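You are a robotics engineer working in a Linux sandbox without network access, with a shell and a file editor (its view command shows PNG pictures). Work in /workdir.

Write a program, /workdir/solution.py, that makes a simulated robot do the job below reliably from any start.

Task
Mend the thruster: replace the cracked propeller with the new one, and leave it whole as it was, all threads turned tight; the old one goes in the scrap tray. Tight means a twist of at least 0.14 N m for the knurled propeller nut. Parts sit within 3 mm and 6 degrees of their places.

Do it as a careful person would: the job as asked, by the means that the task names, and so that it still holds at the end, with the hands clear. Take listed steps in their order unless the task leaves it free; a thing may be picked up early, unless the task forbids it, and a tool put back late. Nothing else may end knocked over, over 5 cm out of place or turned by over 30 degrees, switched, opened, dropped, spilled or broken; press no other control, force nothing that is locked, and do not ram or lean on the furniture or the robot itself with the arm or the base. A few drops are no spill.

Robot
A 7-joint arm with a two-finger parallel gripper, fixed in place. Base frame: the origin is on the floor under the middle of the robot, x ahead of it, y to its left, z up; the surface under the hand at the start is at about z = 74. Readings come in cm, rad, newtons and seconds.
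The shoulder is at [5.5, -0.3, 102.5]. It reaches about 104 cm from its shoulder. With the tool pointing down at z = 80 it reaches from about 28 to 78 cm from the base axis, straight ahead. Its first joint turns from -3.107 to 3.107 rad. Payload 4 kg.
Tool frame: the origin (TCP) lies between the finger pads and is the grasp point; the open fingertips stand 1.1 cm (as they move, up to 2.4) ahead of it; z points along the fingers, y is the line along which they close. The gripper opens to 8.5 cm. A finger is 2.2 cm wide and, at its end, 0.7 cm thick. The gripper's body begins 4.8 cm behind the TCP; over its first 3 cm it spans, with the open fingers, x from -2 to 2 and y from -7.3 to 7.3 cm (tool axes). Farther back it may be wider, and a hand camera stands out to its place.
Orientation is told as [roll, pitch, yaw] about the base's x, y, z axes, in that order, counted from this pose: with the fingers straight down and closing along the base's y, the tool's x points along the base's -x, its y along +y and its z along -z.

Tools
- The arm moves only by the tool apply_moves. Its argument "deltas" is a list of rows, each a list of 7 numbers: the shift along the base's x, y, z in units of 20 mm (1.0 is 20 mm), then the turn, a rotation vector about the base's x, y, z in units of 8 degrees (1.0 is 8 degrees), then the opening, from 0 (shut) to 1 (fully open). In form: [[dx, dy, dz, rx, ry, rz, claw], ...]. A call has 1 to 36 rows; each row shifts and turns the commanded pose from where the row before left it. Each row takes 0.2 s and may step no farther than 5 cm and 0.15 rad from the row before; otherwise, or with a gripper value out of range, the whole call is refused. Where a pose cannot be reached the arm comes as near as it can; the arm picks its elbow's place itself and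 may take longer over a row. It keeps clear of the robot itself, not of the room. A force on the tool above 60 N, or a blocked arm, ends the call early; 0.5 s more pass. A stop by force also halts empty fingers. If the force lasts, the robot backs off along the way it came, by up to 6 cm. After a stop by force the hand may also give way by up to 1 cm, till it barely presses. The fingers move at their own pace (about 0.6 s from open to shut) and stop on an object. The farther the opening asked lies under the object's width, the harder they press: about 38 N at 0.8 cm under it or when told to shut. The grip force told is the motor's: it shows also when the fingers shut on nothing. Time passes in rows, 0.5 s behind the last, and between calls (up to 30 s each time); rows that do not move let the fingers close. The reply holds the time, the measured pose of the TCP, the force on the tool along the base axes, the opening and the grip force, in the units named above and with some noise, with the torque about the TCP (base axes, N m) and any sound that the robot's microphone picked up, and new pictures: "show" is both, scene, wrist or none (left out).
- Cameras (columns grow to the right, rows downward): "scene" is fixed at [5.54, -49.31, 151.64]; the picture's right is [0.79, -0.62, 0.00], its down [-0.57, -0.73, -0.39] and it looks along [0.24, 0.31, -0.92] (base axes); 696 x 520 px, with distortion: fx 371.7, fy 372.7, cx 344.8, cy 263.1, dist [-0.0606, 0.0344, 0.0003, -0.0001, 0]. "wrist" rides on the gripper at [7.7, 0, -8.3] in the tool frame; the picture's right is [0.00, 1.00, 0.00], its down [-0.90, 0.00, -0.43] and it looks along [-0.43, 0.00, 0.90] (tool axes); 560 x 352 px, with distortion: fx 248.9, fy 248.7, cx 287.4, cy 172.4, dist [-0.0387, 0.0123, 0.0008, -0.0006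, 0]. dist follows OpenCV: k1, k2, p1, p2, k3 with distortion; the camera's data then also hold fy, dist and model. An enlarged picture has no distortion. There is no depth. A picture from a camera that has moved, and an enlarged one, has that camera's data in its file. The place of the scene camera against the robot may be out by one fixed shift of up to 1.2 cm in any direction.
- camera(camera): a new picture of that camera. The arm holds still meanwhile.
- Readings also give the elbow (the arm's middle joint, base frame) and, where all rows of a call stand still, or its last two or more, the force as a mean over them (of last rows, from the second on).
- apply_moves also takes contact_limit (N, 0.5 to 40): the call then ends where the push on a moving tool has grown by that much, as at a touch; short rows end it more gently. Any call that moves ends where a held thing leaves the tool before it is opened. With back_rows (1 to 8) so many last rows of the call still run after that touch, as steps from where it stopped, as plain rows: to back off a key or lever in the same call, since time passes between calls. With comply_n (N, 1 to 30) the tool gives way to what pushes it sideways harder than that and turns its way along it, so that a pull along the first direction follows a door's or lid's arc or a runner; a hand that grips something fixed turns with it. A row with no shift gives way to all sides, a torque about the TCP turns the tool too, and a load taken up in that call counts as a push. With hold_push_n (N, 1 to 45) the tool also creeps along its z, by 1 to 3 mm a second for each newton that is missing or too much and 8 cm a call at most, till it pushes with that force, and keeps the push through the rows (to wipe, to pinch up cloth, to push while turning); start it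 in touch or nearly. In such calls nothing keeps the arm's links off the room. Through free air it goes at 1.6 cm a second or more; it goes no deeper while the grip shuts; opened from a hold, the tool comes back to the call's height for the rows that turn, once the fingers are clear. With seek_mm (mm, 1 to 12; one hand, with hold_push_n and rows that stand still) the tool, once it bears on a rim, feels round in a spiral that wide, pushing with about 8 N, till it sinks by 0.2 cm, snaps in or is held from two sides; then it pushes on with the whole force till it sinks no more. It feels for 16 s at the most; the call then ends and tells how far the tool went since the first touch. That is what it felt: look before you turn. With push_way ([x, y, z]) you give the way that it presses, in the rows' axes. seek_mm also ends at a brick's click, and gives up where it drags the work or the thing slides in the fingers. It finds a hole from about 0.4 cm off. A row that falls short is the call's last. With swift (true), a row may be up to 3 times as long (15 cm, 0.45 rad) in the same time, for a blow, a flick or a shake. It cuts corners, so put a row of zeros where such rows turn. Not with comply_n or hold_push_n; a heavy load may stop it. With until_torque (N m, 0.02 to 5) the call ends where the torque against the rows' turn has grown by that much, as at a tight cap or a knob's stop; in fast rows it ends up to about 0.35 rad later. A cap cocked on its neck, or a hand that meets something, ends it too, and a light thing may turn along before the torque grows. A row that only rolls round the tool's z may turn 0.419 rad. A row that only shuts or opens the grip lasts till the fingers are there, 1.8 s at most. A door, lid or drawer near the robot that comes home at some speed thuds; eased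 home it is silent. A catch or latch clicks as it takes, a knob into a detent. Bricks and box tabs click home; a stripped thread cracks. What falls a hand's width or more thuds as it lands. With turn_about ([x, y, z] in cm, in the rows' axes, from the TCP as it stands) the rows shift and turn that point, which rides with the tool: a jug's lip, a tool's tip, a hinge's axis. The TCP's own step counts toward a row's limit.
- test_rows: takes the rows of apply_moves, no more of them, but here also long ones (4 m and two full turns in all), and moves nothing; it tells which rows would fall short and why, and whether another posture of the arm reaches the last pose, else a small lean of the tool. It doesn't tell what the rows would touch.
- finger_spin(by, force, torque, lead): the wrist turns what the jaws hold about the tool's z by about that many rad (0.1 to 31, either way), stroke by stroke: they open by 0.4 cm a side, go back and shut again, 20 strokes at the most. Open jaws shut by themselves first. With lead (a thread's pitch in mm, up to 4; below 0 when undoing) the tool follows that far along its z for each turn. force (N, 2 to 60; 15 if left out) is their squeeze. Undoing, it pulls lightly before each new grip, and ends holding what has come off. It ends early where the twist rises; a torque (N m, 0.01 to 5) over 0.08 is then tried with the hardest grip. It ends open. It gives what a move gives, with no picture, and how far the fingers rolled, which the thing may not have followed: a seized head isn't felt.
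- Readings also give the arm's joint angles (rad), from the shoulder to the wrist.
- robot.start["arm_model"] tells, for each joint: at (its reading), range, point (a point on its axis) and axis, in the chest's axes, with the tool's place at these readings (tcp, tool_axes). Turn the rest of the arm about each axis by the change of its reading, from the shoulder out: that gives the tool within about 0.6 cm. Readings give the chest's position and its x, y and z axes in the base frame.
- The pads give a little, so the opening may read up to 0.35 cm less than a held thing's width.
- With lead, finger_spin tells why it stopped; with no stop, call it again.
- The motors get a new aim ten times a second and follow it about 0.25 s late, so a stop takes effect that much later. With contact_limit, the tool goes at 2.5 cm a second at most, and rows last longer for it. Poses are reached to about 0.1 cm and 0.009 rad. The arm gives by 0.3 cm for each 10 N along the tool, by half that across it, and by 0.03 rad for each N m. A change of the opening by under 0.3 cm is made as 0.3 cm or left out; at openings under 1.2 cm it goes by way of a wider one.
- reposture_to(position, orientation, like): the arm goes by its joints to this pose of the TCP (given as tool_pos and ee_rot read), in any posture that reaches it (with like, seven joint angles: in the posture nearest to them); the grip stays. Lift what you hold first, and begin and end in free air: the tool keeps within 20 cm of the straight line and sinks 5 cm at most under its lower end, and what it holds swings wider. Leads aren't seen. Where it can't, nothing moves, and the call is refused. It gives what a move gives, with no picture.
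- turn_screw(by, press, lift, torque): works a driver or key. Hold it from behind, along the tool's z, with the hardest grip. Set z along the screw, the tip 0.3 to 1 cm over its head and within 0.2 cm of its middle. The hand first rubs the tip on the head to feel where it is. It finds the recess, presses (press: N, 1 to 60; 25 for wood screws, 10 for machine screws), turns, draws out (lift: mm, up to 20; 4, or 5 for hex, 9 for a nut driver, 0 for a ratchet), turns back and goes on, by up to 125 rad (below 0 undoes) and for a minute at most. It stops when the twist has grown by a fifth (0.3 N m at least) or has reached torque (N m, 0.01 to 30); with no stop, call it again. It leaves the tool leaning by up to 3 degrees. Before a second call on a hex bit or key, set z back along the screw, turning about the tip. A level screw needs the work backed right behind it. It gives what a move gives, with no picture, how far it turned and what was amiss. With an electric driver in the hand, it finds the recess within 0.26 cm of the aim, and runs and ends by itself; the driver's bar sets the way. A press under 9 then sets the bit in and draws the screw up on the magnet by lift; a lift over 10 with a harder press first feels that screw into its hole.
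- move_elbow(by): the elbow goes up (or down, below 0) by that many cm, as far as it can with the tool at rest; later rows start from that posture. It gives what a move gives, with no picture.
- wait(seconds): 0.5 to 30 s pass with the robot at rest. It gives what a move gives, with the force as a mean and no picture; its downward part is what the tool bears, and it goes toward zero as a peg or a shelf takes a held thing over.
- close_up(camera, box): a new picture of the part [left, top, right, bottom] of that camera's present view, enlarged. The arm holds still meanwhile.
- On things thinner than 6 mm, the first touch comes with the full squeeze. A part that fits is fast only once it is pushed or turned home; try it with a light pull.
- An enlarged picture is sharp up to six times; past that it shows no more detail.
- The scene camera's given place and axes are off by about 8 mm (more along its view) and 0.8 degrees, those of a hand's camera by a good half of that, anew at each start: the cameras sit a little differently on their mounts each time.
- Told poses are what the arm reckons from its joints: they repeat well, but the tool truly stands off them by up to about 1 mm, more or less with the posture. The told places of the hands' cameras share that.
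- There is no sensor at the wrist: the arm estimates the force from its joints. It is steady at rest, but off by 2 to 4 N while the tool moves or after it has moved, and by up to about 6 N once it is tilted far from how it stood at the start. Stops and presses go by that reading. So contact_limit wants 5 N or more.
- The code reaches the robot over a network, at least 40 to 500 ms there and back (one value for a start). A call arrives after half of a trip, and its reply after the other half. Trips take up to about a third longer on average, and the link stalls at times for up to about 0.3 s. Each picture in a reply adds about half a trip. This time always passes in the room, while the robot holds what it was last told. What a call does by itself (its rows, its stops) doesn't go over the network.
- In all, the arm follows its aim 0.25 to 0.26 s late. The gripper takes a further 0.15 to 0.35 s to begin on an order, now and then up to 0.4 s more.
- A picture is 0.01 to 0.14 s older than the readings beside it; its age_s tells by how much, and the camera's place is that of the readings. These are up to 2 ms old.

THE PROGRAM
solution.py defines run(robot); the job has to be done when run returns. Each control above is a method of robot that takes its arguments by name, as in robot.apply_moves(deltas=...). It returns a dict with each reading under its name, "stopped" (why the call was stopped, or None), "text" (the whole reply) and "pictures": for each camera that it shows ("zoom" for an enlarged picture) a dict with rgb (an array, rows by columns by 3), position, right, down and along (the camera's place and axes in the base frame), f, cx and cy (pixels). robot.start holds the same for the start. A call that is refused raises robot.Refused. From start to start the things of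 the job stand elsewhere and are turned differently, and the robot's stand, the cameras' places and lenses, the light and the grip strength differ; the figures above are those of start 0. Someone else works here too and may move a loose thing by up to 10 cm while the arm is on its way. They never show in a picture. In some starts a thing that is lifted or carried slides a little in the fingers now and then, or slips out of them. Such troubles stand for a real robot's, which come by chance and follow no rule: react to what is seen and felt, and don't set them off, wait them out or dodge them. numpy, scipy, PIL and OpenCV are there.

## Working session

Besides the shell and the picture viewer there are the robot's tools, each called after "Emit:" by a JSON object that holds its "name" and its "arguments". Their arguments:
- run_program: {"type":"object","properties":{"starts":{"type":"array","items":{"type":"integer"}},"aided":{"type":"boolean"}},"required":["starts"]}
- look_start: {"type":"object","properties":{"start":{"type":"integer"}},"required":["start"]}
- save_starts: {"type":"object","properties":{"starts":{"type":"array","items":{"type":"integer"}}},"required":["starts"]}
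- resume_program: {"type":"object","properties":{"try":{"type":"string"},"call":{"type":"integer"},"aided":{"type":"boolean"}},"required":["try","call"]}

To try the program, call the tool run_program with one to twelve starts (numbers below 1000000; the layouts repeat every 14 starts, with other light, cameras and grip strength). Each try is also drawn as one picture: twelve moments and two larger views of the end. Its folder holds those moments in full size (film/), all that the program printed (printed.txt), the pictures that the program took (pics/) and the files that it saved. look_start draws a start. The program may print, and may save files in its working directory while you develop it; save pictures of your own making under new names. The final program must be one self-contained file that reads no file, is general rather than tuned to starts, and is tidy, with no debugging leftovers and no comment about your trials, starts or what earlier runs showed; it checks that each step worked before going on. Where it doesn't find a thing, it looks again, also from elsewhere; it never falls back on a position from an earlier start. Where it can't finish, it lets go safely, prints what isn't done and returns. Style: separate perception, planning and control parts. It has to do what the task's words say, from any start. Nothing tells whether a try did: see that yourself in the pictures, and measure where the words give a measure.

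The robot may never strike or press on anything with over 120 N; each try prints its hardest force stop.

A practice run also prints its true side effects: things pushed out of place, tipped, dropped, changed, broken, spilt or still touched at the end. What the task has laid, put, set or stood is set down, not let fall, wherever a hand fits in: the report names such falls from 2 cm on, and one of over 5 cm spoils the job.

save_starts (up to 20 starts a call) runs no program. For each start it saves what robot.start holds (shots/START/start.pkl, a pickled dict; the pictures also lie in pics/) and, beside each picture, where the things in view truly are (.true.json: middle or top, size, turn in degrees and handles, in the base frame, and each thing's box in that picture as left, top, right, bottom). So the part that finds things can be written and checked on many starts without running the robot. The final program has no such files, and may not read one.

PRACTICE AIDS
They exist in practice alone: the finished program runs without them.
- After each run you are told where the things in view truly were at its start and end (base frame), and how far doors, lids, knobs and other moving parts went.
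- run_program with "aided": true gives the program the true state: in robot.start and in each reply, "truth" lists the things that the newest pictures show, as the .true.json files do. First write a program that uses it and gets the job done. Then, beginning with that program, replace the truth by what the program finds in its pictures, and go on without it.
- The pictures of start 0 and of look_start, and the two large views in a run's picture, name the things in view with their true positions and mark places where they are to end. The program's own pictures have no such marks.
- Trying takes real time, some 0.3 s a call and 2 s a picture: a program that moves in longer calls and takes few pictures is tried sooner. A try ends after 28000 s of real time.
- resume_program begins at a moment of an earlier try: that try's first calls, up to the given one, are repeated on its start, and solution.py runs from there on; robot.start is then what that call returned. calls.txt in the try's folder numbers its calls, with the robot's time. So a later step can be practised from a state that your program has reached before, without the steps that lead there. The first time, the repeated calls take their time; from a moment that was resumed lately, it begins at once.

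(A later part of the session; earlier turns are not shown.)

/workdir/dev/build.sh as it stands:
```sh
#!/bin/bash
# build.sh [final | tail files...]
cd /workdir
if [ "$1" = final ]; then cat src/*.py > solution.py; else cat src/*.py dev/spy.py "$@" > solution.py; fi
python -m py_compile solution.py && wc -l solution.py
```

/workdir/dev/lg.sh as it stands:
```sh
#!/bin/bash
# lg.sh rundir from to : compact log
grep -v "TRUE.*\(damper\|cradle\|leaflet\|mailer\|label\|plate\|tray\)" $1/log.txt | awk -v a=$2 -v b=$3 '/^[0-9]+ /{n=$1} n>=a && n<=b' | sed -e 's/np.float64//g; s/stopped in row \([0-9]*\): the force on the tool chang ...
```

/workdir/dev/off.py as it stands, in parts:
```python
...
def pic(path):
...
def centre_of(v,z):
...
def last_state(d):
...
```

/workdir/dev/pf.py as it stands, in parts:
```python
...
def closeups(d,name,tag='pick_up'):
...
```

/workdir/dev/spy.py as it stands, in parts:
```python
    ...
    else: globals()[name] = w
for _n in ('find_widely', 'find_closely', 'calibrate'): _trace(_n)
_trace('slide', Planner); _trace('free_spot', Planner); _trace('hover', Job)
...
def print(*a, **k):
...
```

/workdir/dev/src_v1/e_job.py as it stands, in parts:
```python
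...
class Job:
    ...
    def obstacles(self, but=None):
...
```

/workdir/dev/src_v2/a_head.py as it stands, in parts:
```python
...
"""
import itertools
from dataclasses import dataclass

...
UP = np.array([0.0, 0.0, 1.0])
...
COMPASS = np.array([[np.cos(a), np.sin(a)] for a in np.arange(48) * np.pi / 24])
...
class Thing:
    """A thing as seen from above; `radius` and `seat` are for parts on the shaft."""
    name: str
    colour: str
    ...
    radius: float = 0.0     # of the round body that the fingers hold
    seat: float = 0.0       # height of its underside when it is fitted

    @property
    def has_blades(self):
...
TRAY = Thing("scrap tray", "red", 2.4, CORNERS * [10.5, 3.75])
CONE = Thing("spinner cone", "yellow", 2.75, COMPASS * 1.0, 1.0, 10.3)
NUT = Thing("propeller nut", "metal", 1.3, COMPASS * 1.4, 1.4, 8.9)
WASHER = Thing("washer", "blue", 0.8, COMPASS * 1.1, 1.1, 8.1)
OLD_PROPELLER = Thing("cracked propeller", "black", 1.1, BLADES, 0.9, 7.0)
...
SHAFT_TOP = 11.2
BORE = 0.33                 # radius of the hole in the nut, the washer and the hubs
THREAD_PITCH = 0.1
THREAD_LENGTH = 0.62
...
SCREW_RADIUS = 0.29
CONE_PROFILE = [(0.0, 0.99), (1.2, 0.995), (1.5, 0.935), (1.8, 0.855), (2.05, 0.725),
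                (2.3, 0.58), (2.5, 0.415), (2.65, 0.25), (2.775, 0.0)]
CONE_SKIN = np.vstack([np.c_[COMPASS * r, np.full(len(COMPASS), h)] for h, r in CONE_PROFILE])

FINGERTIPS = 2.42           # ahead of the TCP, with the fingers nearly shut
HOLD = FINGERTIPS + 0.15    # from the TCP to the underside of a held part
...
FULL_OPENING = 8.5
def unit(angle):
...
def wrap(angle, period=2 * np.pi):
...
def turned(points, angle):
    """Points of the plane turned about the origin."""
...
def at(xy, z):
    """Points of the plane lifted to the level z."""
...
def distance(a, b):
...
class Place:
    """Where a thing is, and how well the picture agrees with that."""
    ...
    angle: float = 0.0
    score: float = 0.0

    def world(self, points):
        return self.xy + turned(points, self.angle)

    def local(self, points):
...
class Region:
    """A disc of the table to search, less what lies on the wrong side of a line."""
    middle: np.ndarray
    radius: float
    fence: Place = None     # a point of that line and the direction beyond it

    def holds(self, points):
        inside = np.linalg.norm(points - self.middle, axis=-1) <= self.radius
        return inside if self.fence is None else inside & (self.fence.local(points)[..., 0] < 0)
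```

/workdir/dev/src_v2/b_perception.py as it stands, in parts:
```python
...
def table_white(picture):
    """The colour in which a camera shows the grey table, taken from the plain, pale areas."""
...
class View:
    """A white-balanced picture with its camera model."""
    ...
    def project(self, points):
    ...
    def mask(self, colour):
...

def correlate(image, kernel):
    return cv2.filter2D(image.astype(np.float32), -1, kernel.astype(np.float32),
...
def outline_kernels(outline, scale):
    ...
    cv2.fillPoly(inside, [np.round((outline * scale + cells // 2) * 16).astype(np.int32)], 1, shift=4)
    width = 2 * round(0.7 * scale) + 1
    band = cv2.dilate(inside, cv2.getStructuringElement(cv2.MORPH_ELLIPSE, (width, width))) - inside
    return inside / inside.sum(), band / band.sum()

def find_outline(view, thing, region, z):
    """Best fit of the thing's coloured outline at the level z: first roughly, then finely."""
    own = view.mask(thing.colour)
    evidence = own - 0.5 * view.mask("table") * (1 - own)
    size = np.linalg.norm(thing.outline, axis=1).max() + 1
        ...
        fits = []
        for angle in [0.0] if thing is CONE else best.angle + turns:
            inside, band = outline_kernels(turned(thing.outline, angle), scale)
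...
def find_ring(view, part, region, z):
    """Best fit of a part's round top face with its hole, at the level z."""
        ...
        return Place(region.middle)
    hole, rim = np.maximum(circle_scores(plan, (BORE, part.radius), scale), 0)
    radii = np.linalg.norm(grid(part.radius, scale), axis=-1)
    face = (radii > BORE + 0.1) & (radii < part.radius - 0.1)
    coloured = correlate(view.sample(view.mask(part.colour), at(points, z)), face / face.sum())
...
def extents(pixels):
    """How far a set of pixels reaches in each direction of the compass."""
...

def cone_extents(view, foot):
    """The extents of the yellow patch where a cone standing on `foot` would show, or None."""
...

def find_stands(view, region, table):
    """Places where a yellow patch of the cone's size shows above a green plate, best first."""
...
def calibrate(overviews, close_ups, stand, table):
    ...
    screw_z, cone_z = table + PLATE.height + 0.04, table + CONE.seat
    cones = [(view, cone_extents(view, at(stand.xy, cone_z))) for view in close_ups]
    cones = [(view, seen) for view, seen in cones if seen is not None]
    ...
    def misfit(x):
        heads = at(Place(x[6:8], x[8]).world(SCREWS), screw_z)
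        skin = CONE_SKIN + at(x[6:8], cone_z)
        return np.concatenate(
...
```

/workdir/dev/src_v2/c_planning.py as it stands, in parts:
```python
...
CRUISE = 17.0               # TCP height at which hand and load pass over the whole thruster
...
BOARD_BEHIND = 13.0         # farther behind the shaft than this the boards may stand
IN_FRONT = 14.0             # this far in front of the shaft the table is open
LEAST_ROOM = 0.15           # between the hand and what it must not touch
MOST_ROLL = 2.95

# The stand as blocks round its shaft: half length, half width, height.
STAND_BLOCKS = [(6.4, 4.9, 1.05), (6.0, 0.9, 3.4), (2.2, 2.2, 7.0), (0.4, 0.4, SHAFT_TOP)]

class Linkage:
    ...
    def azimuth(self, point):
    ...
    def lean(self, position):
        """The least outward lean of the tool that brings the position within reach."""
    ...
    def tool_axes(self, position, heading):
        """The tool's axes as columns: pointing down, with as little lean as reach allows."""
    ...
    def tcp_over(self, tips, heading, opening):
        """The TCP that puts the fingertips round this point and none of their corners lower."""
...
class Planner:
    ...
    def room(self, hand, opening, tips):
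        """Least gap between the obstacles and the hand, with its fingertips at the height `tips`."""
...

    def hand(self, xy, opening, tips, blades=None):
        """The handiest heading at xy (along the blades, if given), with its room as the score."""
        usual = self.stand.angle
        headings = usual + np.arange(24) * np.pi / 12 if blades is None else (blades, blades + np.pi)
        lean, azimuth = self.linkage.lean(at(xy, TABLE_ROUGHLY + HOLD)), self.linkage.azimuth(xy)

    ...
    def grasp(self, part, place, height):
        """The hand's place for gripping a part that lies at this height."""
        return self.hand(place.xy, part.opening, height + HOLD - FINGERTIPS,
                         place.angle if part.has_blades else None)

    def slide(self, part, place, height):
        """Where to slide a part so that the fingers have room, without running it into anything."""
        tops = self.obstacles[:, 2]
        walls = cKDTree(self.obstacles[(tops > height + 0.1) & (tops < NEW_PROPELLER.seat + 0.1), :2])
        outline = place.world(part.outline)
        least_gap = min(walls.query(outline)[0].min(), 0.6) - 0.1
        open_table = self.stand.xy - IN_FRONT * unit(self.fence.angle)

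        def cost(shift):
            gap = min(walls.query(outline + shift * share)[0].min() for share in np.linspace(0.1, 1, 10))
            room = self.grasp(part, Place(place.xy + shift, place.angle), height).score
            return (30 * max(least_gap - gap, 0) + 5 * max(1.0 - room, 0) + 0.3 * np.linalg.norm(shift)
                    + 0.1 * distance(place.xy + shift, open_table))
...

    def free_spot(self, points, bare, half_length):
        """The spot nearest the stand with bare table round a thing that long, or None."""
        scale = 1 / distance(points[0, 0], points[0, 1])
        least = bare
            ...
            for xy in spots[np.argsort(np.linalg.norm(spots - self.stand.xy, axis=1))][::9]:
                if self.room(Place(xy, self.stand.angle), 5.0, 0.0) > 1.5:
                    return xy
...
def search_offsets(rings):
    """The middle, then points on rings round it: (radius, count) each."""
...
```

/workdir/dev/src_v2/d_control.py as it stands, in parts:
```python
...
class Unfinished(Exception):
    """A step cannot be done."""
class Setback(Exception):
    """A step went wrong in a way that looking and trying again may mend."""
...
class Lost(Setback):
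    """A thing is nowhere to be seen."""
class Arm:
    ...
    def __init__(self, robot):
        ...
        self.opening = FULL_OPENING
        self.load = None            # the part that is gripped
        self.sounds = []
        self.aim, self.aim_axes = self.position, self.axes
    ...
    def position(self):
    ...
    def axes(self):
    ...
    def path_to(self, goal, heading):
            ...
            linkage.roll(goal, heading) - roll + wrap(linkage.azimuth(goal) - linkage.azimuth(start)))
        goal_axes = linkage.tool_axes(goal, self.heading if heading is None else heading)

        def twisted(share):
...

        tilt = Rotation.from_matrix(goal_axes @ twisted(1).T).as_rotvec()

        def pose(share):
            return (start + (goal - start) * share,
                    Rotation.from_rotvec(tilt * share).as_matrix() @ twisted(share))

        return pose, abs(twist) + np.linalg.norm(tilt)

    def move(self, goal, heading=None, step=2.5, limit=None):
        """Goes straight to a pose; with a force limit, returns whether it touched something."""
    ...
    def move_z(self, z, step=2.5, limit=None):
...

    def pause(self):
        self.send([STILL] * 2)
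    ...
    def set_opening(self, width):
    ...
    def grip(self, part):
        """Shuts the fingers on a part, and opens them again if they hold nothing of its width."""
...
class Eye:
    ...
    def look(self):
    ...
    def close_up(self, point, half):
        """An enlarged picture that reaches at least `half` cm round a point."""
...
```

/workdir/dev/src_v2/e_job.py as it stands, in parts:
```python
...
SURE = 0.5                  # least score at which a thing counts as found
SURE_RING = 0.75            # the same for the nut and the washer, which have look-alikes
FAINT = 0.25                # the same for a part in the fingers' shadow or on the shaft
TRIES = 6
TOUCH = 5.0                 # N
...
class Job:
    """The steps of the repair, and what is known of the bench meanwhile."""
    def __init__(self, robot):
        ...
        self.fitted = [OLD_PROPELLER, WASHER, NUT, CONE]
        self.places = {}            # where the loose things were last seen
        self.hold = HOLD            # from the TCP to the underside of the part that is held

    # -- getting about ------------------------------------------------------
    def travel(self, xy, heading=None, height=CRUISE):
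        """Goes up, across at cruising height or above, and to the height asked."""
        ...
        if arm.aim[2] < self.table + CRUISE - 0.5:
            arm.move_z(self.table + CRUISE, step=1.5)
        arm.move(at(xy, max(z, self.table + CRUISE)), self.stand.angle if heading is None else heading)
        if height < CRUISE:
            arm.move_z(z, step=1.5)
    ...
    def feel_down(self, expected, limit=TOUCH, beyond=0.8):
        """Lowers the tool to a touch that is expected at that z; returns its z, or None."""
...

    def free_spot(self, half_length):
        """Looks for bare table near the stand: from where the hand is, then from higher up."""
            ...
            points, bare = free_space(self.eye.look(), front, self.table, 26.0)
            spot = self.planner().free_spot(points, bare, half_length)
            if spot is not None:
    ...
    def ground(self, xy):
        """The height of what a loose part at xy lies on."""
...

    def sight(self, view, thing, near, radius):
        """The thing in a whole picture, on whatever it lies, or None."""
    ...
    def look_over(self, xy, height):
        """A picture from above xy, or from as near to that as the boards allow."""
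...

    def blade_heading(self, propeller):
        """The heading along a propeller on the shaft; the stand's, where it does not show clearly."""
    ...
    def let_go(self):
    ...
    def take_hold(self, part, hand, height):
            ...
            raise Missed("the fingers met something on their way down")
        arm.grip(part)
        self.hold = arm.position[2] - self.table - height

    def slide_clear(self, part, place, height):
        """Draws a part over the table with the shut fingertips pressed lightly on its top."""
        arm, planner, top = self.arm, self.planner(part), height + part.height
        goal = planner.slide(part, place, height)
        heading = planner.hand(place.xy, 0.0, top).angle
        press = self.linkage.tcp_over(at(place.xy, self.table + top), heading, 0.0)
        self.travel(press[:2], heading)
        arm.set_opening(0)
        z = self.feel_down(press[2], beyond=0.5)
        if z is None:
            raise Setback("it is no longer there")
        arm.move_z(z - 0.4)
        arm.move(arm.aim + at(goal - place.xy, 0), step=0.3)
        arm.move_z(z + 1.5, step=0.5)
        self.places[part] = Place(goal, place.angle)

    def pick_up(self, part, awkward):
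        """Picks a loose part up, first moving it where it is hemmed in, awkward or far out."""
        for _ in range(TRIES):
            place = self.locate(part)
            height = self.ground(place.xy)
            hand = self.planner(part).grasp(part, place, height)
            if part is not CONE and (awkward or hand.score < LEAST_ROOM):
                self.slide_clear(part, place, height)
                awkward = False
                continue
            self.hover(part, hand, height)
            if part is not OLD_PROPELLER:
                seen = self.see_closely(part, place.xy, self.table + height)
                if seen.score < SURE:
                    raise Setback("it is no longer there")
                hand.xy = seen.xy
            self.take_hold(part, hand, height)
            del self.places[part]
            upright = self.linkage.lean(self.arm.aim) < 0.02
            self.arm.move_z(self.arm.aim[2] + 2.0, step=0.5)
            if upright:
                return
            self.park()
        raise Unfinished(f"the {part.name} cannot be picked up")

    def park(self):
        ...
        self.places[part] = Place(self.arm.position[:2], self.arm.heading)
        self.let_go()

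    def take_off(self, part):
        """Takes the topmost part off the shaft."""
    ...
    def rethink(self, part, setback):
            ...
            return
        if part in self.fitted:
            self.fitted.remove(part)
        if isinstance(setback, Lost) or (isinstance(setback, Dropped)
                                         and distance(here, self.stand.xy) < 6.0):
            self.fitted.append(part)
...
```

```bash
cd /workdir && python - <<'P'
import re
def sub(f, a, b, n=1):
    s=open('src/'+f).read(); assert s.count(a)>=1, (f,a); assert n!=1 or s.count(a)==1, (f,a,s.count(a)); open('src/'+f,'w').write(s.replace(a,b))
A='a_head.py'; B='b_perception.py'; C='c_planning.py'; D='d_control.py'; E='e_job.py'
sub(A,'from dataclasses import dataclass','from dataclasses import dataclass, field, replace')
sub(A,'import itertools\n','')
sub(A,'''    seat: float = 0.0       # height of its underside when it is fitted
''','''    seat: float = 0.0       # height of its underside when it is fitted
    bore: float = 0.33      # radius of the hole in its top face
''')
sub(A,'''`radius` and `seat` are for parts on the shaft."""''','''the last three figures are for parts on the shaft."""''')
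sub(A,'''BORE = 0.33                 # radius of the hole in the nut, the washer and the hubs
''','')
sub(A,'''CONE_PROFILE = [(0.0, 0.99), (1.2, 0.995), (1.5, 0.935), (1.8, 0.855), (2.05, 0.725),
                (2.3, 0.58), (2.5, 0.415), (2.65, 0.25), (2.775, 0.0)]
CONE_SKIN = np.vstack([np.c_[COMPASS * r, np.full(len(COMPASS), h)] for h, r in CONE_PROFILE])
''','''
# The faces that show when a part lies upside down: a countersunk bore, and the nut's boss.
UNDERSIDES = {NUT: replace(NUT, radius=0.83, bore=0.41), WASHER: replace(WASHER, bore=0.41)}
# Parts that are known by their silhouette, as (height, radius) and as points all over.
PROFILES = {CONE: [(0.0, 0.99), (1.2, 0.995), (1.5, 0.935), (1.8, 0.855), (2.05, 0.725),
                   (2.3, 0.58), (2.5, 0.415), (2.65, 0.25), (2.775, 0.0)],
            WASHER: [(0.0, 1.09), (0.8, 1.09)]}
SKINS = {part: np.vstack([np.c_[COMPASS * r, np.full(len(COMPASS), h)] for h, r in profile])
         for part, profile in PROFILES.items()}
''')
sub(A,'''    score: float = 0.0

    def world''','''    score: float = 0.0
    tipped: int = 0         # quarter turns from upright; after one, its top points along `angle`

    def world''')
sub(A,'''    """A disc of the table to search, less what lies on the wrong side of a line."""
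    middle: np.ndarray
    radius: float
    fence: Place = None     # a point of that line and the direction beyond it

    def holds(self, points):
        inside = np.linalg.norm(points - self.middle, axis=-1) <= self.radius
''','''    """A disc of the table to search, less spots ruled out and what lies beyond a line."""
    middle: np.ndarray
    radius: float
    fence: Place = None     # a point of that line and the direction beyond it
    ruled_out: list = field(default_factory=list)

    def holds(self, points):
        inside = np.linalg.norm(points - self.middle, axis=-1) <= self.radius
        for spot in self.ruled_out:
            inside &= np.linalg.norm(points - spot, axis=-1) > 1.5
''')

sub(B,'''    own = view.mask(thing.colour)
''','''    own = cv2.morphologyEx(view.mask(thing.colour), cv2.MORPH_CLOSE, disc(9))
''')
sub(B,'''def correlate(image, kernel):''','''def disc(width):
    return cv2.getStructuringElement(cv2.MORPH_ELLIPSE, (width, width))


def correlate(image, kernel):''')
sub(B,'''    width = 2 * round(0.7 * scale) + 1
    band = cv2.dilate(inside, cv2.getStructuringElement(cv2.MORPH_ELLIPSE, (width, width))) - inside
''','''    band = cv2.dilate(inside, disc(2 * round(0.7 * scale) + 1)) - inside
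''')
sub(B,'[0.0] if thing is CONE else','[0.0] if thing in SKINS else')
sub(B,'(BORE, part.radius)','(part.bore, part.radius)')
sub(B,'radii > BORE + 0.1','radii > part.bore + 0.1')
s=open('src/'+B).read()
i=s.index('def cone_extents'); j=s.index('def find_stands')
s=s[:i]+'''def patch_extents(view, colour, skin):
    """The extents of the coloured patch where these points would show, or None."""
    expected = np.zeros(view.rgb.shape[:2], np.uint8)
    cv2.fillConvexPoly(expected, cv2.convexHull(view.project(skin).astype(np.int32)), 1)
    patches = cv2.connectedComponents(view.mask(colour).astype(np.uint8))[1]
    shares = np.bincount(patches[expected > 0], minlength=2)[1:]
    pixels = np.argwhere(patches == 1 + shares.argmax())[:, ::-1]
    if shares.max() == 0 or len(pixels) < 0.4 * expected.sum():
        return None
    return extents(pixels) + 0.3


def posed_skin(part, z, x, y, angle=0.0, pitch=0.0):
    """The skin of a part that rests on the level z, with its top pitched towards `angle`."""
    skin = Rotation.from_euler("yz", [pitch, angle]).apply(SKINS[part] - 0.4 * part.height * UP)
    return skin + [x, y, z - skin[:, 2].min()]


def find_silhouette(view, part, near, z, on_its_side=False):
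    """Fit of a part that stands, or lies on its side, on the level z to a close-up."""
    seen = patch_extents(view, part.colour, posed_skin(part, z, *near))
    if seen is None:
        return Place(near)
    pixel = distance(view.origin, at(near, z)) / view.focal[0]

    def misfit(pose):
        return (extents(view.project(posed_skin(part, z, *pose))) - seen) * pixel

    starts, bounds = [near], (-np.inf, np.inf)
    if on_its_side:
        starts = [[*near, angle, 1.7] for angle in np.arange(6) * np.pi / 3]
        bounds = ([-np.inf] * 3 + [1.5], [np.inf] * 3 + [2.0])
    rough = min((least_squares(misfit, start, bounds=bounds) for start in starts),
                key=lambda fit: fit.cost)
    fit = least_squares(misfit, rough.x, bounds=bounds, loss="cauchy", f_scale=0.02)
    score = float(np.mean(np.abs(fit.fun) < 0.06))
    return Place(fit.x[:2], fit.x[2], score, 1) if on_its_side else Place(fit.x, 0.0, score)


def find_closely(view, part, near, z):
    """Exact place of an upright part with its underside at the level z, in a close-up."""
    if part is CONE:
        return find_silhouette(view, part, near, z)
    return find_ring(view, part, Region(near, 1.0), z + part.height)


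def find_fallen(view, part, near, z):
    """The same for a part that has fallen: it may be upright, upside down or on its side."""
    fits = [find_closely(view, part, near, z)]
    if part in UNDERSIDES:
        underside = find_closely(view, UNDERSIDES[part], near, z)
        # An underside fits as a top face too, so the benefit of the doubt is its own.
        fits.append(Place(underside.xy, 0.0, 1.15 * underside.score, 2))
    if part in SKINS and max(fit.score for fit in fits) < 0.7:
        fits.append(find_silhouette(view, part, near, z, on_its_side=True))
    return max(fits, key=lambda fit: fit.score)


def find_widely(view, thing, region, z):
    """Rough place of a thing with its underside at the level z, in a whole picture."""
    if thing is NUT:
        return find_ring(view, thing, region, z + thing.height)
    return find_outline(view, thing, region, z + thing.height * (0.5 if thing.radius else 1.0))


'''+s[j:]
open('src/'+B,'w').write(s)
sub(B,'cone_extents(view, at(stand.xy, cone_z))) for view in close_ups]','patch_extents(view, CONE.colour, SKINS[CONE] + at(stand.xy, cone_z)))\n             for view in close_ups]')
sub(B,'skin = CONE_SKIN + at','skin = SKINS[CONE] + at')

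sub(C,'''MOST_ROLL = 2.95
''','''MOST_ROLL = 2.95
TILT = 1.3                  # the most that the hand tilts with its fingertips at the table
LANE = (25.0, 7.5)          # length and half width of the table that it then lies over
''')
sub(C,'''    def hand(self, xy, opening, tips, blades=None):
        """The handiest heading at xy (along the blades, if given), with its room as the score."""
        usual = self.stand.angle
        headings = usual + np.arange(24) * np.pi / 12 if blades is None else (blades, blades + np.pi)
''','''    def hand(self, xy, opening, tips, along=None):
        """The handiest heading at xy, with its room as the score; `along` or against it, if given."""
        usual = self.stand.angle if along is None else along
        headings = usual + np.linspace(0, 2 * np.pi, 24 if along is None else 2, endpoint=False)
''')
sub(C,'''        """The hand's place for gripping a part that lies at this height."""
        return self.hand(place.xy, part.opening, height + HOLD - FINGERTIPS,
                         place.angle if part.has_blades else None)
''','''        """The hand's place for gripping a part that lies at this height.

        A tipped part is taken at that edge of the pads which is lowest once the hand is tilted.
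        """
        along = place.angle if place.tipped == 1 else None
        if part.has_blades:
            along = self.stand.angle + wrap(place.angle - self.stand.angle, np.pi)
        hand = self.hand(place.xy, part.opening, height + HOLD - FINGERTIPS, along)
        return replace(hand, xy=hand.world([0.5 if place.tipped else 0.0, 0.0]))

    def press(self, xy, top):
        """The shut fingertips' place on a part's top: off its middle where the stand is in the way."""
        outward = (xy - self.stand.xy) / max(distance(xy, self.stand.xy), 0.1)
        hands = [self.hand(xy + shift * outward, 0.0, top) for shift in (0.0, 0.6, 1.2)]
        return max(hands, key=lambda hand: min(hand.score, LEAST_ROOM))
''')
sub(C,'''self.grasp(part, Place(place.xy + shift, place.angle), height).score''','''self.grasp(part, replace(place, xy=place.xy + shift), height).score''')
sub(C,'''    def free_spot(self, points, bare, half_length):
        """The spot nearest the stand with bare table round a thing that long, or None."""
''','''    def has_lane(self, xy):
        """Whether the hand can lie low behind xy, well in front of the stand and clear of all else."""
        x, y = Place(xy, self.stand.angle).local(self.obstacles[:, :2]).T
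        return (self.fence.local(xy)[0] < -BOARD_BEHIND - IN_FRONT
                and np.hypot(x - np.clip(x, -LANE[0], -4.0), y).min() > LANE[1])

    def free_spot(self, points, bare, half_length, lane):
        """The spot nearest the stand with bare table round a thing that long, or None."""
''')
sub(C,'''                if self.room(Place(xy, self.stand.angle), 5.0, 0.0) > 1.5:''','''                if self.room(Place(xy, self.stand.angle), 5.0, 0.0) > 1.5 and (not lane or self.has_lane(xy)):''')

sub(D,'''        self.load = None            # the part that is gripped
''','''        self.tilt = 0.0             # about the tool's y axis, camera upward
        self.load = None            # the part that is gripped
''')
sub(D,'''        goal_axes = linkage.tool_axes(goal, self.heading if heading is None else heading)
''','''        goal_axes = (linkage.tool_axes(goal, self.heading if heading is None else heading)
                     @ Rotation.from_euler("y", self.tilt).as_matrix())
''')
sub(D,'''        tilt = Rotation.from_matrix(goal_axes @ twisted(1).T).as_rotvec()
''','''        swing = Rotation.from_matrix(goal_axes @ twisted(1).T).as_rotvec()
''')
sub(D,'Rotation.from_rotvec(tilt * share)','Rotation.from_rotvec(swing * share)')
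sub(D,'np.linalg.norm(tilt)','np.linalg.norm(swing)')
sub(D,'''    def pause(self):''','''    def set_tilt(self, tilt):
        if tilt != self.tilt:
            self.tilt = tilt
            self.move(self.aim)

    def pause(self):''')
sub(D,'''            self.load = None
            raise Dropped''','''            self.set_opening(self.load.opening)
            raise Dropped''')

sub(E,'''SURE_RING = 0.75            # the same for the nut and the washer, which have look-alikes
FAINT = 0.25                # the same for a part in the fingers' shadow or on the shaft
''','''LIKELY = 0.38               # the same for a propeller that has fallen and may lean on something
FAINT = 0.25                # the same for a part in the fingers' shadow or on the shaft
''')
sub(E,'''        self.places = {}            # where the loose things were last seen
''','''        self.places = {}            # where the loose things were last seen
        self.fallen = set()         # the parts that need not lie as they were set down
''')
sub(E,'''            arm.move_z(self.table + CRUISE, step=1.5)
''','''            arm.move_z(self.table + CRUISE, step=1.5)
        arm.set_tilt(0.0)
''')
sub(E,'def free_spot(self, half_length):','def free_spot(self, half_length, lane=False):')
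sub(E,'free_spot(points, bare, half_length)','free_spot(points, bare, half_length, lane)')
s=open('src/'+E).read()
i=s.index('    def sight(self'); j=s.index('    def blade_heading')
s=s[:i]+'''    def look_over(self, xy):
        """A picture from above xy, or from as near to that as the boards and the arm allow."""
        xy = xy - max(self.fence.local(xy)[0] + 5.0, 0) * unit(self.fence.angle)
        radius = np.clip(distance(xy, self.linkage.shoulder[:2]), 30.0, self.linkage.reach + 5.0)
        self.travel(self.linkage.shoulder[:2] + radius * unit(self.linkage.azimuth(xy)), height=CRUISE + 3)
        if self.arm.load is None:
            self.arm.set_opening(FULL_OPENING)
        return self.eye.look()

    def sight(self, thing, near):
        """Looks for a thing round a place; a small part has to stand the test of a close-up."""
        view, region = self.look_over(near), Region(near, 18.0, self.fence)
        for _ in range(3):
            place = find_widely(view, thing, region, self.table)
            if place.score < FAINT:
                break
            region.ruled_out.append(place.xy)
            if thing is not TRAY and self.ground(place.xy):
                place = find_widely(view, thing, Region(place.xy, 2.0), self.table + self.ground(place.xy))
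            if thing is TRAY or thing.has_blades:
                return place if place.score > (LIKELY if thing in self.fallen else SURE) else None
            place = self.see_loose(thing, place.xy)
            if place.score > SURE:
                return place
        return None

    def locate(self, thing):
        """Looks where a loose thing was last seen, then all round, and at last from right above it."""
        last = self.places[thing].xy if thing in self.places else self.stand.xy
        for offset in search_offsets([(10.0, 4), (20.0, 6), (32.0, 10)]):
            near = last + turned(offset, self.stand.angle)
            place = self.sight(thing, near)
            if place and distance(place.xy, near) > 2.5:
                place = self.sight(thing, place.xy) or (place if place.score > SURE else None)
            if place:
                self.places[thing] = place
                return place
        raise Lost(f"the {thing.name} was not found")

    def see_closely(self, part, near, z, find=find_closely):
        """The best fit of the part with its underside at z, in a close-up."""
        view = self.eye.close_up(at(near, z + 0.6 * part.height), part.radius + 1.4)
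        return find(view, part, near, z)

    def see_loose(self, part, near):
        return self.see_closely(part, near, self.table + self.ground(near),
                                find_fallen if part in self.fallen else find_closely)

'''+s[j:]
i=s.index('    def slide_clear'); j=s.index('    def take_off')
s=s[:i]+'''    def slide_clear(self, part, place, height):
        """Draws a part over the table with the shut fingertips pressed lightly on its top."""
        arm, planner = self.arm, self.planner(part)
        top = height + (2 * part.radius if place.tipped == 1 else part.height)
        goal, hand = planner.slide(part, place, height), planner.press(place.xy, top)
        press = self.linkage.tcp_over(at(hand.xy, self.table + top), hand.angle, 0.0)
        self.travel(press[:2], hand.angle)
        arm.set_opening(0)
        z = self.feel_down(press[2], beyond=0.5)
        if z is None:
            raise Setback("it is no longer there")
        arm.move_z(z - 0.4)
        arm.move(arm.aim + at(goal - place.xy, 0), step=0.3)
        arm.move_z(z + 1.5, step=0.5)
        self.places[part] = replace(place, xy=goal)
        if height:
            self.fallen.add(part)

    def stand_up(self, part, place):
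        """Turns a tipped part upright: for each quarter turn, it is set down with the hand tilted."""
        for _ in range(place.tipped):
            height = self.ground(place.xy)
            hand = self.planner(part).grasp(part, place, height)
            self.hover(part, hand, height)
            self.take_hold(part, hand, height)
            wrong_way_round = place.tipped == 1 and abs(wrap(hand.angle - place.angle)) > 1.0
            self.park(0.0 if wrong_way_round else TILT)
            place = replace(self.places[part], tipped=1)

    def pick_up(self, part, awkward):
        """Picks a loose part up, first moving it where it is hemmed in, tipped, awkward or far out."""
        for _ in range(TRIES):
            place = self.locate(part)
            height = self.ground(place.xy)
            hand = self.planner(part).grasp(part, place, height)
            if (awkward or hand.score < LEAST_ROOM) and (part is not CONE or place.tipped):
                self.slide_clear(part, place, height)
                awkward = False
                continue
            self.hover(part, hand, height)
            seen = replace(place, score=1.0) if part is OLD_PROPELLER else self.see_loose(part, place.xy)
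            if seen.score > SURE and seen.tipped:
                self.stand_up(part, seen)
                continue
            if seen.score > SURE:
                hand.xy = seen.xy
            elif not (part.has_blades and part in self.fallen):
                raise Setback("it is no longer there")
            self.take_hold(part, hand, height)
            if seen.score > SURE and self.linkage.lean(self.arm.aim) < 0.02:
                self.arm.move_z(self.arm.aim[2] + 2.0, step=0.5)
                return
            self.park()
        raise Unfinished(f"the {part.name} cannot be picked up")

    def park(self, tilt=0.0):
        """Sets the held part down on a free spot."""
        arm, part = self.arm, self.arm.load
        if arm.aim[2] < self.table + CRUISE - 0.5:
            arm.move_z(arm.aim[2] + 2.0, step=0.5)
            self.travel(arm.aim[:2])
        self.travel(self.free_spot(part.outline[:, 0].max(), lane=tilt > 0), height=HOLD + 4.0)
        arm.set_tilt(tilt)
        z = self.feel_down(self.table + HOLD, beyond=1.2)
        if z is None or z > self.table + HOLD + 1.5:
            raise Setback("it did not come to rest on the table")
        middle = arm.position + (HOLD - part.height / 2) * arm.axes[:, 2]
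        self.places[part] = Place(middle[:2], arm.heading)
        self.let_go()

'''+s[j:]
open('src/'+E,'w').write(s)
sub(E,'''        arm.grip(part)
        self.hold = arm.position[2] - self.table - height
''','''        arm.grip(part)
        self.hold = arm.position[2] - self.table - height
        self.places.pop(part, None)
''')
sub(E,'''        self.let_go()
        self.arm.set_opening(FULL_OPENING)
        tray, propeller''','''        self.let_go()
        tray, propeller''')
sub(E,'''            return
        if part in self.fitted:
            self.fitted.remove(part)
''','''            return
        self.fallen.add(part)
        if part in self.fitted:
            self.fitted.remove(part)
''')
P
sed -i "s/for _n in ('find_widely', 'find_closely', 'calibrate')/for _n in ('find_widely', 'find_closely', 'find_fallen', 'calibrate')/" dev/spy.py
sed -i 's/    def see_closely(self, part, near, z, find=find_closely):/    def see_closely(self, part, near, z, any_pose=False):/; s/        return find(view, part, near, z)/        return (find_fallen if any_pose else find_closely)(view, part, near, z)/' src/e_job.py
python - <<'P'
s=open('/workdir/src/e_job.py').read()
a='''        return self.see_closely(part, near, self.table + self.ground(near),
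                                find_fallen if part in self.fallen else find_closely)
'''
assert a in s
open('/workdir/src/e_job.py','w').write(s.replace(a,'''        return self.see_closely(part, near, self.table + self.ground(near), part in self.fallen)
'''))
P
dev/build.sh final; grep -n "itertools\|BORE\|CONE_SKIN\|SURE_RING" solution.py
cat > dev/t9.py <<'P'
import sys; sys.path.insert(0,'/workdir/dev')
exec(open('/workdir/dev/off.py').read())
from pf import *
v=View(pic('/workdir/runs/025_start206/pics/070_zoom.png'),table_white(pic('/workdir/runs/025_start206/pics/064_wrist.png')))
t=time.time(); print(find_closely(v,CONE,centre_of(v,75.6),74), find_fallen(v,CONE,centre_of(v,75.6),74), time.time()-t)
for name,part in (('nut',NUT),('washer',WASHER),('cone',CONE)):
    R={}
    for d in sorted(glob.glob('/workdir/runs/02[46]_start*')):
        st=last_state(d)
        for f,t in closeups(d,name):
            v=View(pic(f),st['white'],st['mount']); z=st['table']; near=centre_of(v,z+0.6*part.height)
            top=find_closely(v,part,near,z)
            o=find_closely(v,UNDERSIDES[part],near,z) if part in UNDERSIDES else find_silhouette(v,part,near,z,True)
            R.setdefault(t,[]).append((round(top.score,2),round(o.score/max(top.score,.01),2)))
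    for t,r in R.items(): print(name,t,len(r),'top',sorted(x[0] for x in r)[:4],'ratio',sorted(x[1] for x in r if x[0]>0.45)[:3],sorted(x[1] for x in r if x[0]>0.45)[-4:])
P
python dev/t9.py
```

```text
1330 solution.py
Place(xy=array([ 21.602, -50.887]), angle=0.0, score=0.3541666666666667, tipped=0) Place(xy=array([ 21.274, -50.627]), angle=np.float64(2.101712396565373), score=1.0, tipped=1) 0.1395130157470703
nut 0 21 top [0.73, 0.76, 0.76, 0.78] ratio [0.21, 0.21, 0.22] [0.28, 0.32, 0.32, 0.33]
nut 180 8 top [0.51, 0.56, 0.61, 0.61] ratio [1.16, 1.17, 1.21] [1.22, 1.23, 1.48, 1.56]
washer 0 24 top [0.89, 0.89, 0.9, 0.9] ratio [0.62, 0.62, 0.62] [0.73, 0.74, 0.74, 0.74]
washer 180 3 top [0.89, 0.9, 0.9] ratio [0.97, 0.97, 0.98] [0.97, 0.97, 0.98]
washer 90 6 top [0.33, 0.39, 0.39, 0.4] ratio [] []
cone 0 14 top [1.0, 1.0, 1.0, 1.0] ratio [0.42, 0.42, 0.42] [0.52, 0.54, 0.56, 0.58]
```

```bash
cd /workdir && cat > dev/x_cone.py <<'P'

_REPS = globals().get('_REPS', 2)
def _steps(self):
    def off(): self.robot._r.done.clear(); self.bring(CONE, self.park)
    def on(): self.robot._r.done.clear(); self.bring(CONE, self.fit_cone)
    return [("survey", self.survey)] + [("off", off), ("on", on)] * _REPS
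Job.steps = _steps
P
dev/build.sh dev/x_drop.py dev/x_cone.py
```

```text
1443 solution.py
```

Emit:
{"name": "run_program", "arguments": {"starts": [206,3], "aided": true}}

```text
start 206: the program ran to its end; ended at 634 s after 403 calls; force stops 0; side effects: none; picture: runs/027_start206/film.png
truly, at the start (base frame, cm): new propeller middle [42.0, -42.0, 74.5], turned -103.0 degrees; blue clamp washer middle [34.5, -55.7, 82.5], turned -135.0 degrees; knurled propeller nut middle [34.5, -55.7, 83.6], turned -135.0 degrees; yellow spinner cone middle [34.5, -55.7, 85.6], turned -135.0 degrees; cracked propeller middle [34.5, -55.7, 81.5], turned -135.0 degrees; scrap tray top [21.8, -73.9, 74.4], turned -51.0 degrees
truly, at the end (base frame, cm): new propeller middle [42.0, -42.0, 74.5], turned -103.0 degrees; blue clamp washer middle [34.5, -55.7, 82.5], turned -135.0 degrees; knurled propeller nut middle [34.5, -55.7, 83.6], turned -135.0 degrees; yellow spinner cone middle [34.5, -55.7, 85.6], turned 64.0 degrees; cracked propeller middle [34.5, -55.7, 81.5], turned -135.0 degrees; scrap tray top [21.8, -73.9, 74.4], turned -51.0 degrees; scrap tray middle [21.8, -73.9, 75.2], turned -51.0 degrees; thruster leaflet middle [54.6, -64.2, 87.3], turned -132.0 degrees
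Done: survey
INJECT spinner cone at [ -0.5 -11.3] 16.9
The spinner cone: it left the fingers; looking again
Done: off
The spinner cone: it left the fingers; looking again
INJECT spinner cone at [-0.7 -4.2] 17.0
The spinner cone: it left the fingers; looking again
The spinner cone: the fingers did not close on it; looking again
Done: on
INJECT spinner cone at [  1.9 -11.3] 10.9
The spinner cone: it left the fingers; looking again
The spinner cone: it left the fingers; looking again
Done: off
INJECT spinner cone at [ -0.2 -11.3] 12.9
The spinner cone: it left the fingers; looking again
Done: on

start 3: the program ran to its end; ended at 502 s after 285 calls; force stops 0; side effects: none; picture: runs/027_start3/film.png
truly, at the start (base frame, cm): new propeller middle [75.4, -16.1, 74.5], turned 86.0 degrees; knurled propeller nut middle [68.8, -20.0, 83.6], turned -90.0 degrees; yellow spinner cone middle [68.8, -20.0, 85.6], turned -90.0 degrees; cracked propeller middle [68.8, -20.0, 81.5], turned -90.0 degrees; scrap tray top [63.6, -34.5, 74.4], turned -17.0 degrees
truly, at the end (base frame, cm): new propeller middle [75.4, -16.1, 74.5], turned 86.0 degrees; blue clamp washer middle [68.8, -20.0, 82.5], turned -90.0 degrees; knurled propeller nut middle [68.8, -20.0, 83.6], turned -90.0 degrees; yellow spinner cone middle [68.8, -20.0, 85.6], turned -28.0 degrees; cracked propeller middle [68.8, -20.0, 81.5], turned -90.0 degrees; scrap tray top [63.6, -34.5, 74.4], turned -17.0 degrees; scrap tray middle [63.6, -34.5, 75.2], turned -17.0 degrees; blue rubber damper middle [61.8, -53.5, 75.3], turned -90.0 degrees; blue rubber damper middle [67.8, -53.5, 75.3], turned -90.0 degrees; thruster leaflet middle [96.9, -20.4, 87.3], turned -86.0 degrees
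truly, parts that move: teal mailer right inner wall turns from 90 (shut) to 0 (open) degrees: 0 at the start, 0 to 0 on the way, 0 at the end
Done: survey
INJECT spinner cone at [ -0. -11.] 16.9
The spinner cone: it left the fingers; looking again
Done: off
INJECT spinner cone at [ 0. -0.] 17.0
The spinner cone: it left the fingers; looking again
The spinner cone: the fingers did not close on it; looking again
Done: on
INJECT spinner cone at [  1.3 -11.1] 17.0
The spinner cone: it left the fingers; looking again
Done: off
INJECT spinner cone at [  0.5 -10.9] 17.0
The spinner cone: it left the fingers; looking again
Done: on
```

```bash
cd /workdir && python dev/drops.py 027; grep -n "set_tilt" runs/027_start206/log.txt | head -3 | cut -c1-60; N=$(grep "set_tilt<park" runs/027_start206/log.txt | head -1 | cut -d' ' -f1); dev/lg.sh runs/027_start206 $((N-22)) $((N+12)) 190 | grep -v "settle\|TRUE [^y]"; grep -h "feel_down<park" runs/027_*/log.txt | grep "force" | grep -v "\[-\?0.0[0-9]*, -\?0.0[0-9]*, " | cut -c1-170
```

```text
027_start206 cone#43 d0 h1.3 t0 | cone#82 d1 h1.3 t0 | cone#100 d9 h0.9 t99 | cone#192 d3 h0.9 t99 | cone#249 d6 h0.9 t104 | cone#250 d6 h0.9 t104 | cone#330 d1 h0.9 t99
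027_start3 cone#41 d2 h1.3 t0 | cone#82 d31 h0.9 t99 | cone#204 d2 h1.3 t0 | cone#248 d0 h1.3 t0
291:140 move<set_tilt<park  t 214.4 [24.39, -40.54, 80.68] [
299:148 move<set_tilt<travel  t 228.9 [24.33, -40.6, 91.05] 
472:249 move<set_tilt<park  t 391.6 [22.3, -42.82, 80.62] [0
118 look<look_over<sight camera 
 find_widely ['spinner cone'] ([ 33.003, -43.326]), angle=0.0, score=0.802, tipped=0)
119 close_up<see_closely<see_loose close_up {'box': [234, 96, 327, 155]}
 find_closely ['spinner cone'] ([ 33.094, -43.37 ]), angle=0.0, score=0.270, tipped=0)
 find_fallen ['spinner cone'] ([ 33.108, -43.112]), angle=(1.317), score=1.0, tipped=1)
120 set_opening<hover<pick_up t 169.1 [33.15, -43.19, 94.02] [0.002, 0.007, 0.787] F [0.6, 1.3, 0.6] w 3.04 j -0.15 -1.421 
121 move<travel<hover t 175.6 [33.13, -42.64, 91.13] [0.003, 0.004, -1.824] F [0.3, -1.7, 0.1] w 3.04 j -1.035 1.754 
122 move<hover<pick_up {'cl': 8.0} t 180.3 [33.15, -42.64, 81.35] [0.003, 0.004, -1.826] F [1.8, -0.9, 0.2] w 3.04 j -0.934 1.66 
 hover ['spinner cone'] None
123 close_up<see_closely<see_loose close_up {'box': [220, 151, 337, 225]}
 find_closely ['spinner cone'] ([ 33.098, -43.287]), angle=0.0, score=0.312, tipped=0)
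 find_fallen ['spinner cone'] ([ 33.167, -43.035]), angle=(1.318), score=1.0, tipped=1)
124 set_opening<hover<stand_up t 181.4 [33.16, -42.62, 81.33] [0.003, 0.004, -1.826] F [1.8, -0.9, 0.1] w 3.04 j -0.934 1.66 
125 move<travel<hover t 183.5 [33.18, -42.64, 91.12] [0.004, 0.004, -1.827] F [0.8, -0.2, -0.2] w 3.04 j -1.033 1.752 
126 move<travel<hover t 184.3 [33.24, -42.53, 91.13] [0.004, 0.003, -1.826] F [0.3, -0.2, 0.4] w 3.04 j -1.031 1.751 
127 move<hover<stand_up {'cl': 8.0} t 188.9 [33.21, -42.52, 81.28] [0.002, 0.003, -1.826] F [0.3, -1.6, 0.1] w 3.04 j -0.932 1.658 
 hover ['spinner cone'] None
132 move<take_hold<stand_up {'cl': 6.0} t 196.2 [33.29, -42.56, 76.72] [0.004, 0.003, -1.826] F [0.9, -0.1, 1.8] w 3.04 j -0.881 1.611 
133 set_opening<grip<take_hold t 197.4 [33.29, -42.56, 76.72] [0.004, 0.003, -1.826] F [0.9, -0.2, 1.9] w 1.96 j -0.881 1.611 
134 move<park<stand_up t 199.1 [33.31, -42.55, 78.7] [0.004, 0.003, -1.826] F [1.6, -1.8, 0.2] w 1.96 j -0.902 1.63 
135 move<travel<park t 201.5 [33.26, -42.52, 91.16] [0.003, 0.003, -1.827] F [1.2, -0.9, 0.2] w 1.96 j -1.03 1.751 
136 move<travel<park t 207.9 [33.22, -42.54, 91.17] [-0.002, 0.005, 0.789] F [1.5, -1.3, -1.1] w 1.96 j -0.122 -1.419 
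137 look<free_spot<park camera 
 TRUE yellow spinner cone [33.4, -42.3, 89.5] 161.0 99 rel [ 0.18 0.24 -1.67]
 free_spot [] [ 24.325 -40.556]
138 move<travel<park t 209.5 [24.24, -40.48, 91.12] [-0.004, 0.005, 0.786] F [1.3, -0.4, -0.6] w 1.96 j -0.099 -1.26 
139 move<travel<park t 211.5 [24.29, -40.52, 80.68] [-0.002, 0.005, 0.787] F [0.3, -1.3, -1.4] w 1.96 j -0.084 -1.285 
140 move<set_tilt<park t 214.4 [24.39, -40.54, 80.68] [-0.021, 1.307, 0.77] F [0.1, -5.6, -4.1] w 1.96 j 0.766 -2.501 
141 move<feel_down<park {'cl': 7.0} t 216.8 [24.27, -40.56, 77.68] [-0.019, 1.305, 0.772] F [0.4, -4.3, -2.6] w 1.96 j 0.745 -2.525 
142 move<feel_down<park {'cl': 5.0} t 218.8 [24.29, -40.54, 76.9] [-0.019, 1.302, 0.771] F [0.4, -5.4, -0.4] w 1.96 j 0.74 -2.531 TOUCH7 
143 move<feel_down<park t 219.7 [24.3, -40.55, 77.09] [-0.021, 1.305, 0.77] F [0.4, -5.1, -1.4] w 1.96 j 0.742 -2.529 
144 move<feel_down<park {'cl': 5.0} t 221.3 [24.3, -40.58, 76.86] [-0.016, 1.297, 0.773] F [0.6, -4.8, -0.8] w 1.96 j 0.74 -2.525 TOUCH5 
145 set_opening<let_go<park t 222.6 [24.3, -40.57, 76.89] [-0.002, 1.3, 0.785] F [-0.2, -5.6, 1.6] w 3.0 j 0.738 -2.522 
146 move<let_go<park t 224.2 [24.27, -40.54, 79.31] [-0.002, 1.306, 0.787] F [-0.7, -4.6, -1.1] w 3.0 j 0.764 -2.498 
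147 move<let_go<park t 225.8 [24.29, -40.51, 91.08] [-0.002, 1.302, 0.787] F [-0.2, -3.6, -1.3] w 3.0 j 0.869 -2.356 
148 move<set_tilt<travel t 228.9 [24.33, -40.6, 91.05] [0.002, 0.007, 0.785] F [1.1, -1.1, -1.2] w 3.0 j 0.283 -1.07 
149 move<travel<look_over t 229.9 [23.48, -41.37, 94.0] [0.002, 0.005, 0.784] F [0.9, -0.1, -0.2] w 3.0 j 0.297 -1.056 
150 set_opening<look_over<sight t 231.5 [23.49, -41.37, 93.99] [0.002, 0.005, 0.785] F [0.9, -0.2, -0.2] w 8.52 j 0.297 -1.056 
151 look<look_over<sight camera 
 TRUE yellow spinner cone [23.7, -40.5, 75.3] 63.0 0 rel [ 0.21 0.87 -18.69]
 find_widely ['spinner cone'] ([ 23.732, -40.674]), angle=0.0, score=0.853, tipped=0)
152 close_up<see_closely<see_loose close_up {'box': [236, 104, 330, 162]}
 find_closely ['spinner cone'] ([ 23.863, -40.561]), angle=0.0, score=1.0, tipped=0)
 find_fallen ['spinner cone'] ([ 23.863, -40.561]), angle=0.0, score=1.0, tipped=0)
142 move<feel_down<park {'contact_limit': 5.0} t 218.8 [24.29, -40.54, 76.9] [-0.019, 1.302, 0.771] F [0.4, -5.4, -0.4] w 1.96 j3,7 0.74 -2.531 stopped in row 7: the forc
144 move<feel_down<park {'contact_limit': 5.0} t 221.3 [24.3, -40.58, 76.86] [-0.016, 1.297, 0.773] F [0.6, -4.8, -0.8] w 1.96 j3,7 0.74 -2.525 stopped in row 5: the forc
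284 move<feel_down<park {'contact_limit': 5.0} t 456.1 [21.85, -43.35, 76.86] [-0.004, 1.293, 0.787] F [-1.0, -4.7, 0.2] w 1.96 j3,7 1.218 -1.684 stopped in row 9: the fo
286 move<feel_down<park {'contact_limit': 5.0} t 458.5 [21.83, -43.4, 76.85] [0.007, 1.292, 0.796] F [-1.1, -4.0, 0.7] w 1.96 j3,7 1.218 -1.681 stopped in row 5: the forc
358 move<feel_down<park {'contact_limit': 5.0} t 574.0 [21.59, -43.62, 76.83] [-0.002, 1.29, 0.785] F [-2.3, -4.2, -1.7] w 1.96 j3,7 1.288 -1.546 stopped in row 8: the fo
360 move<feel_down<park {'contact_limit': 5.0} t 576.4 [21.63, -43.67, 76.87] [-0.005, 1.293, 0.785] F [-1.9, -4.2, -0.3] w 1.96 j3,7 1.288 -1.548 stopped in row 5: the f
156 move<feel_down<park {'contact_limit': 5.0} t 279.0 [44.22, -9.47, 76.92] [0.016, 1.304, 1.59] F [0.8, 1.3, 1.1] w 1.95 j3,7 1.178 -1.787 stopped in row 6: the force o
158 move<feel_down<park {'contact_limit': 5.0} t 282.3 [44.22, -9.57, 76.82] [0.007, 1.293, 1.583] F [1.1, 1.9, 1.2] w 1.95 j3,7 1.176 -1.784 stopped in row 5: the force 
```

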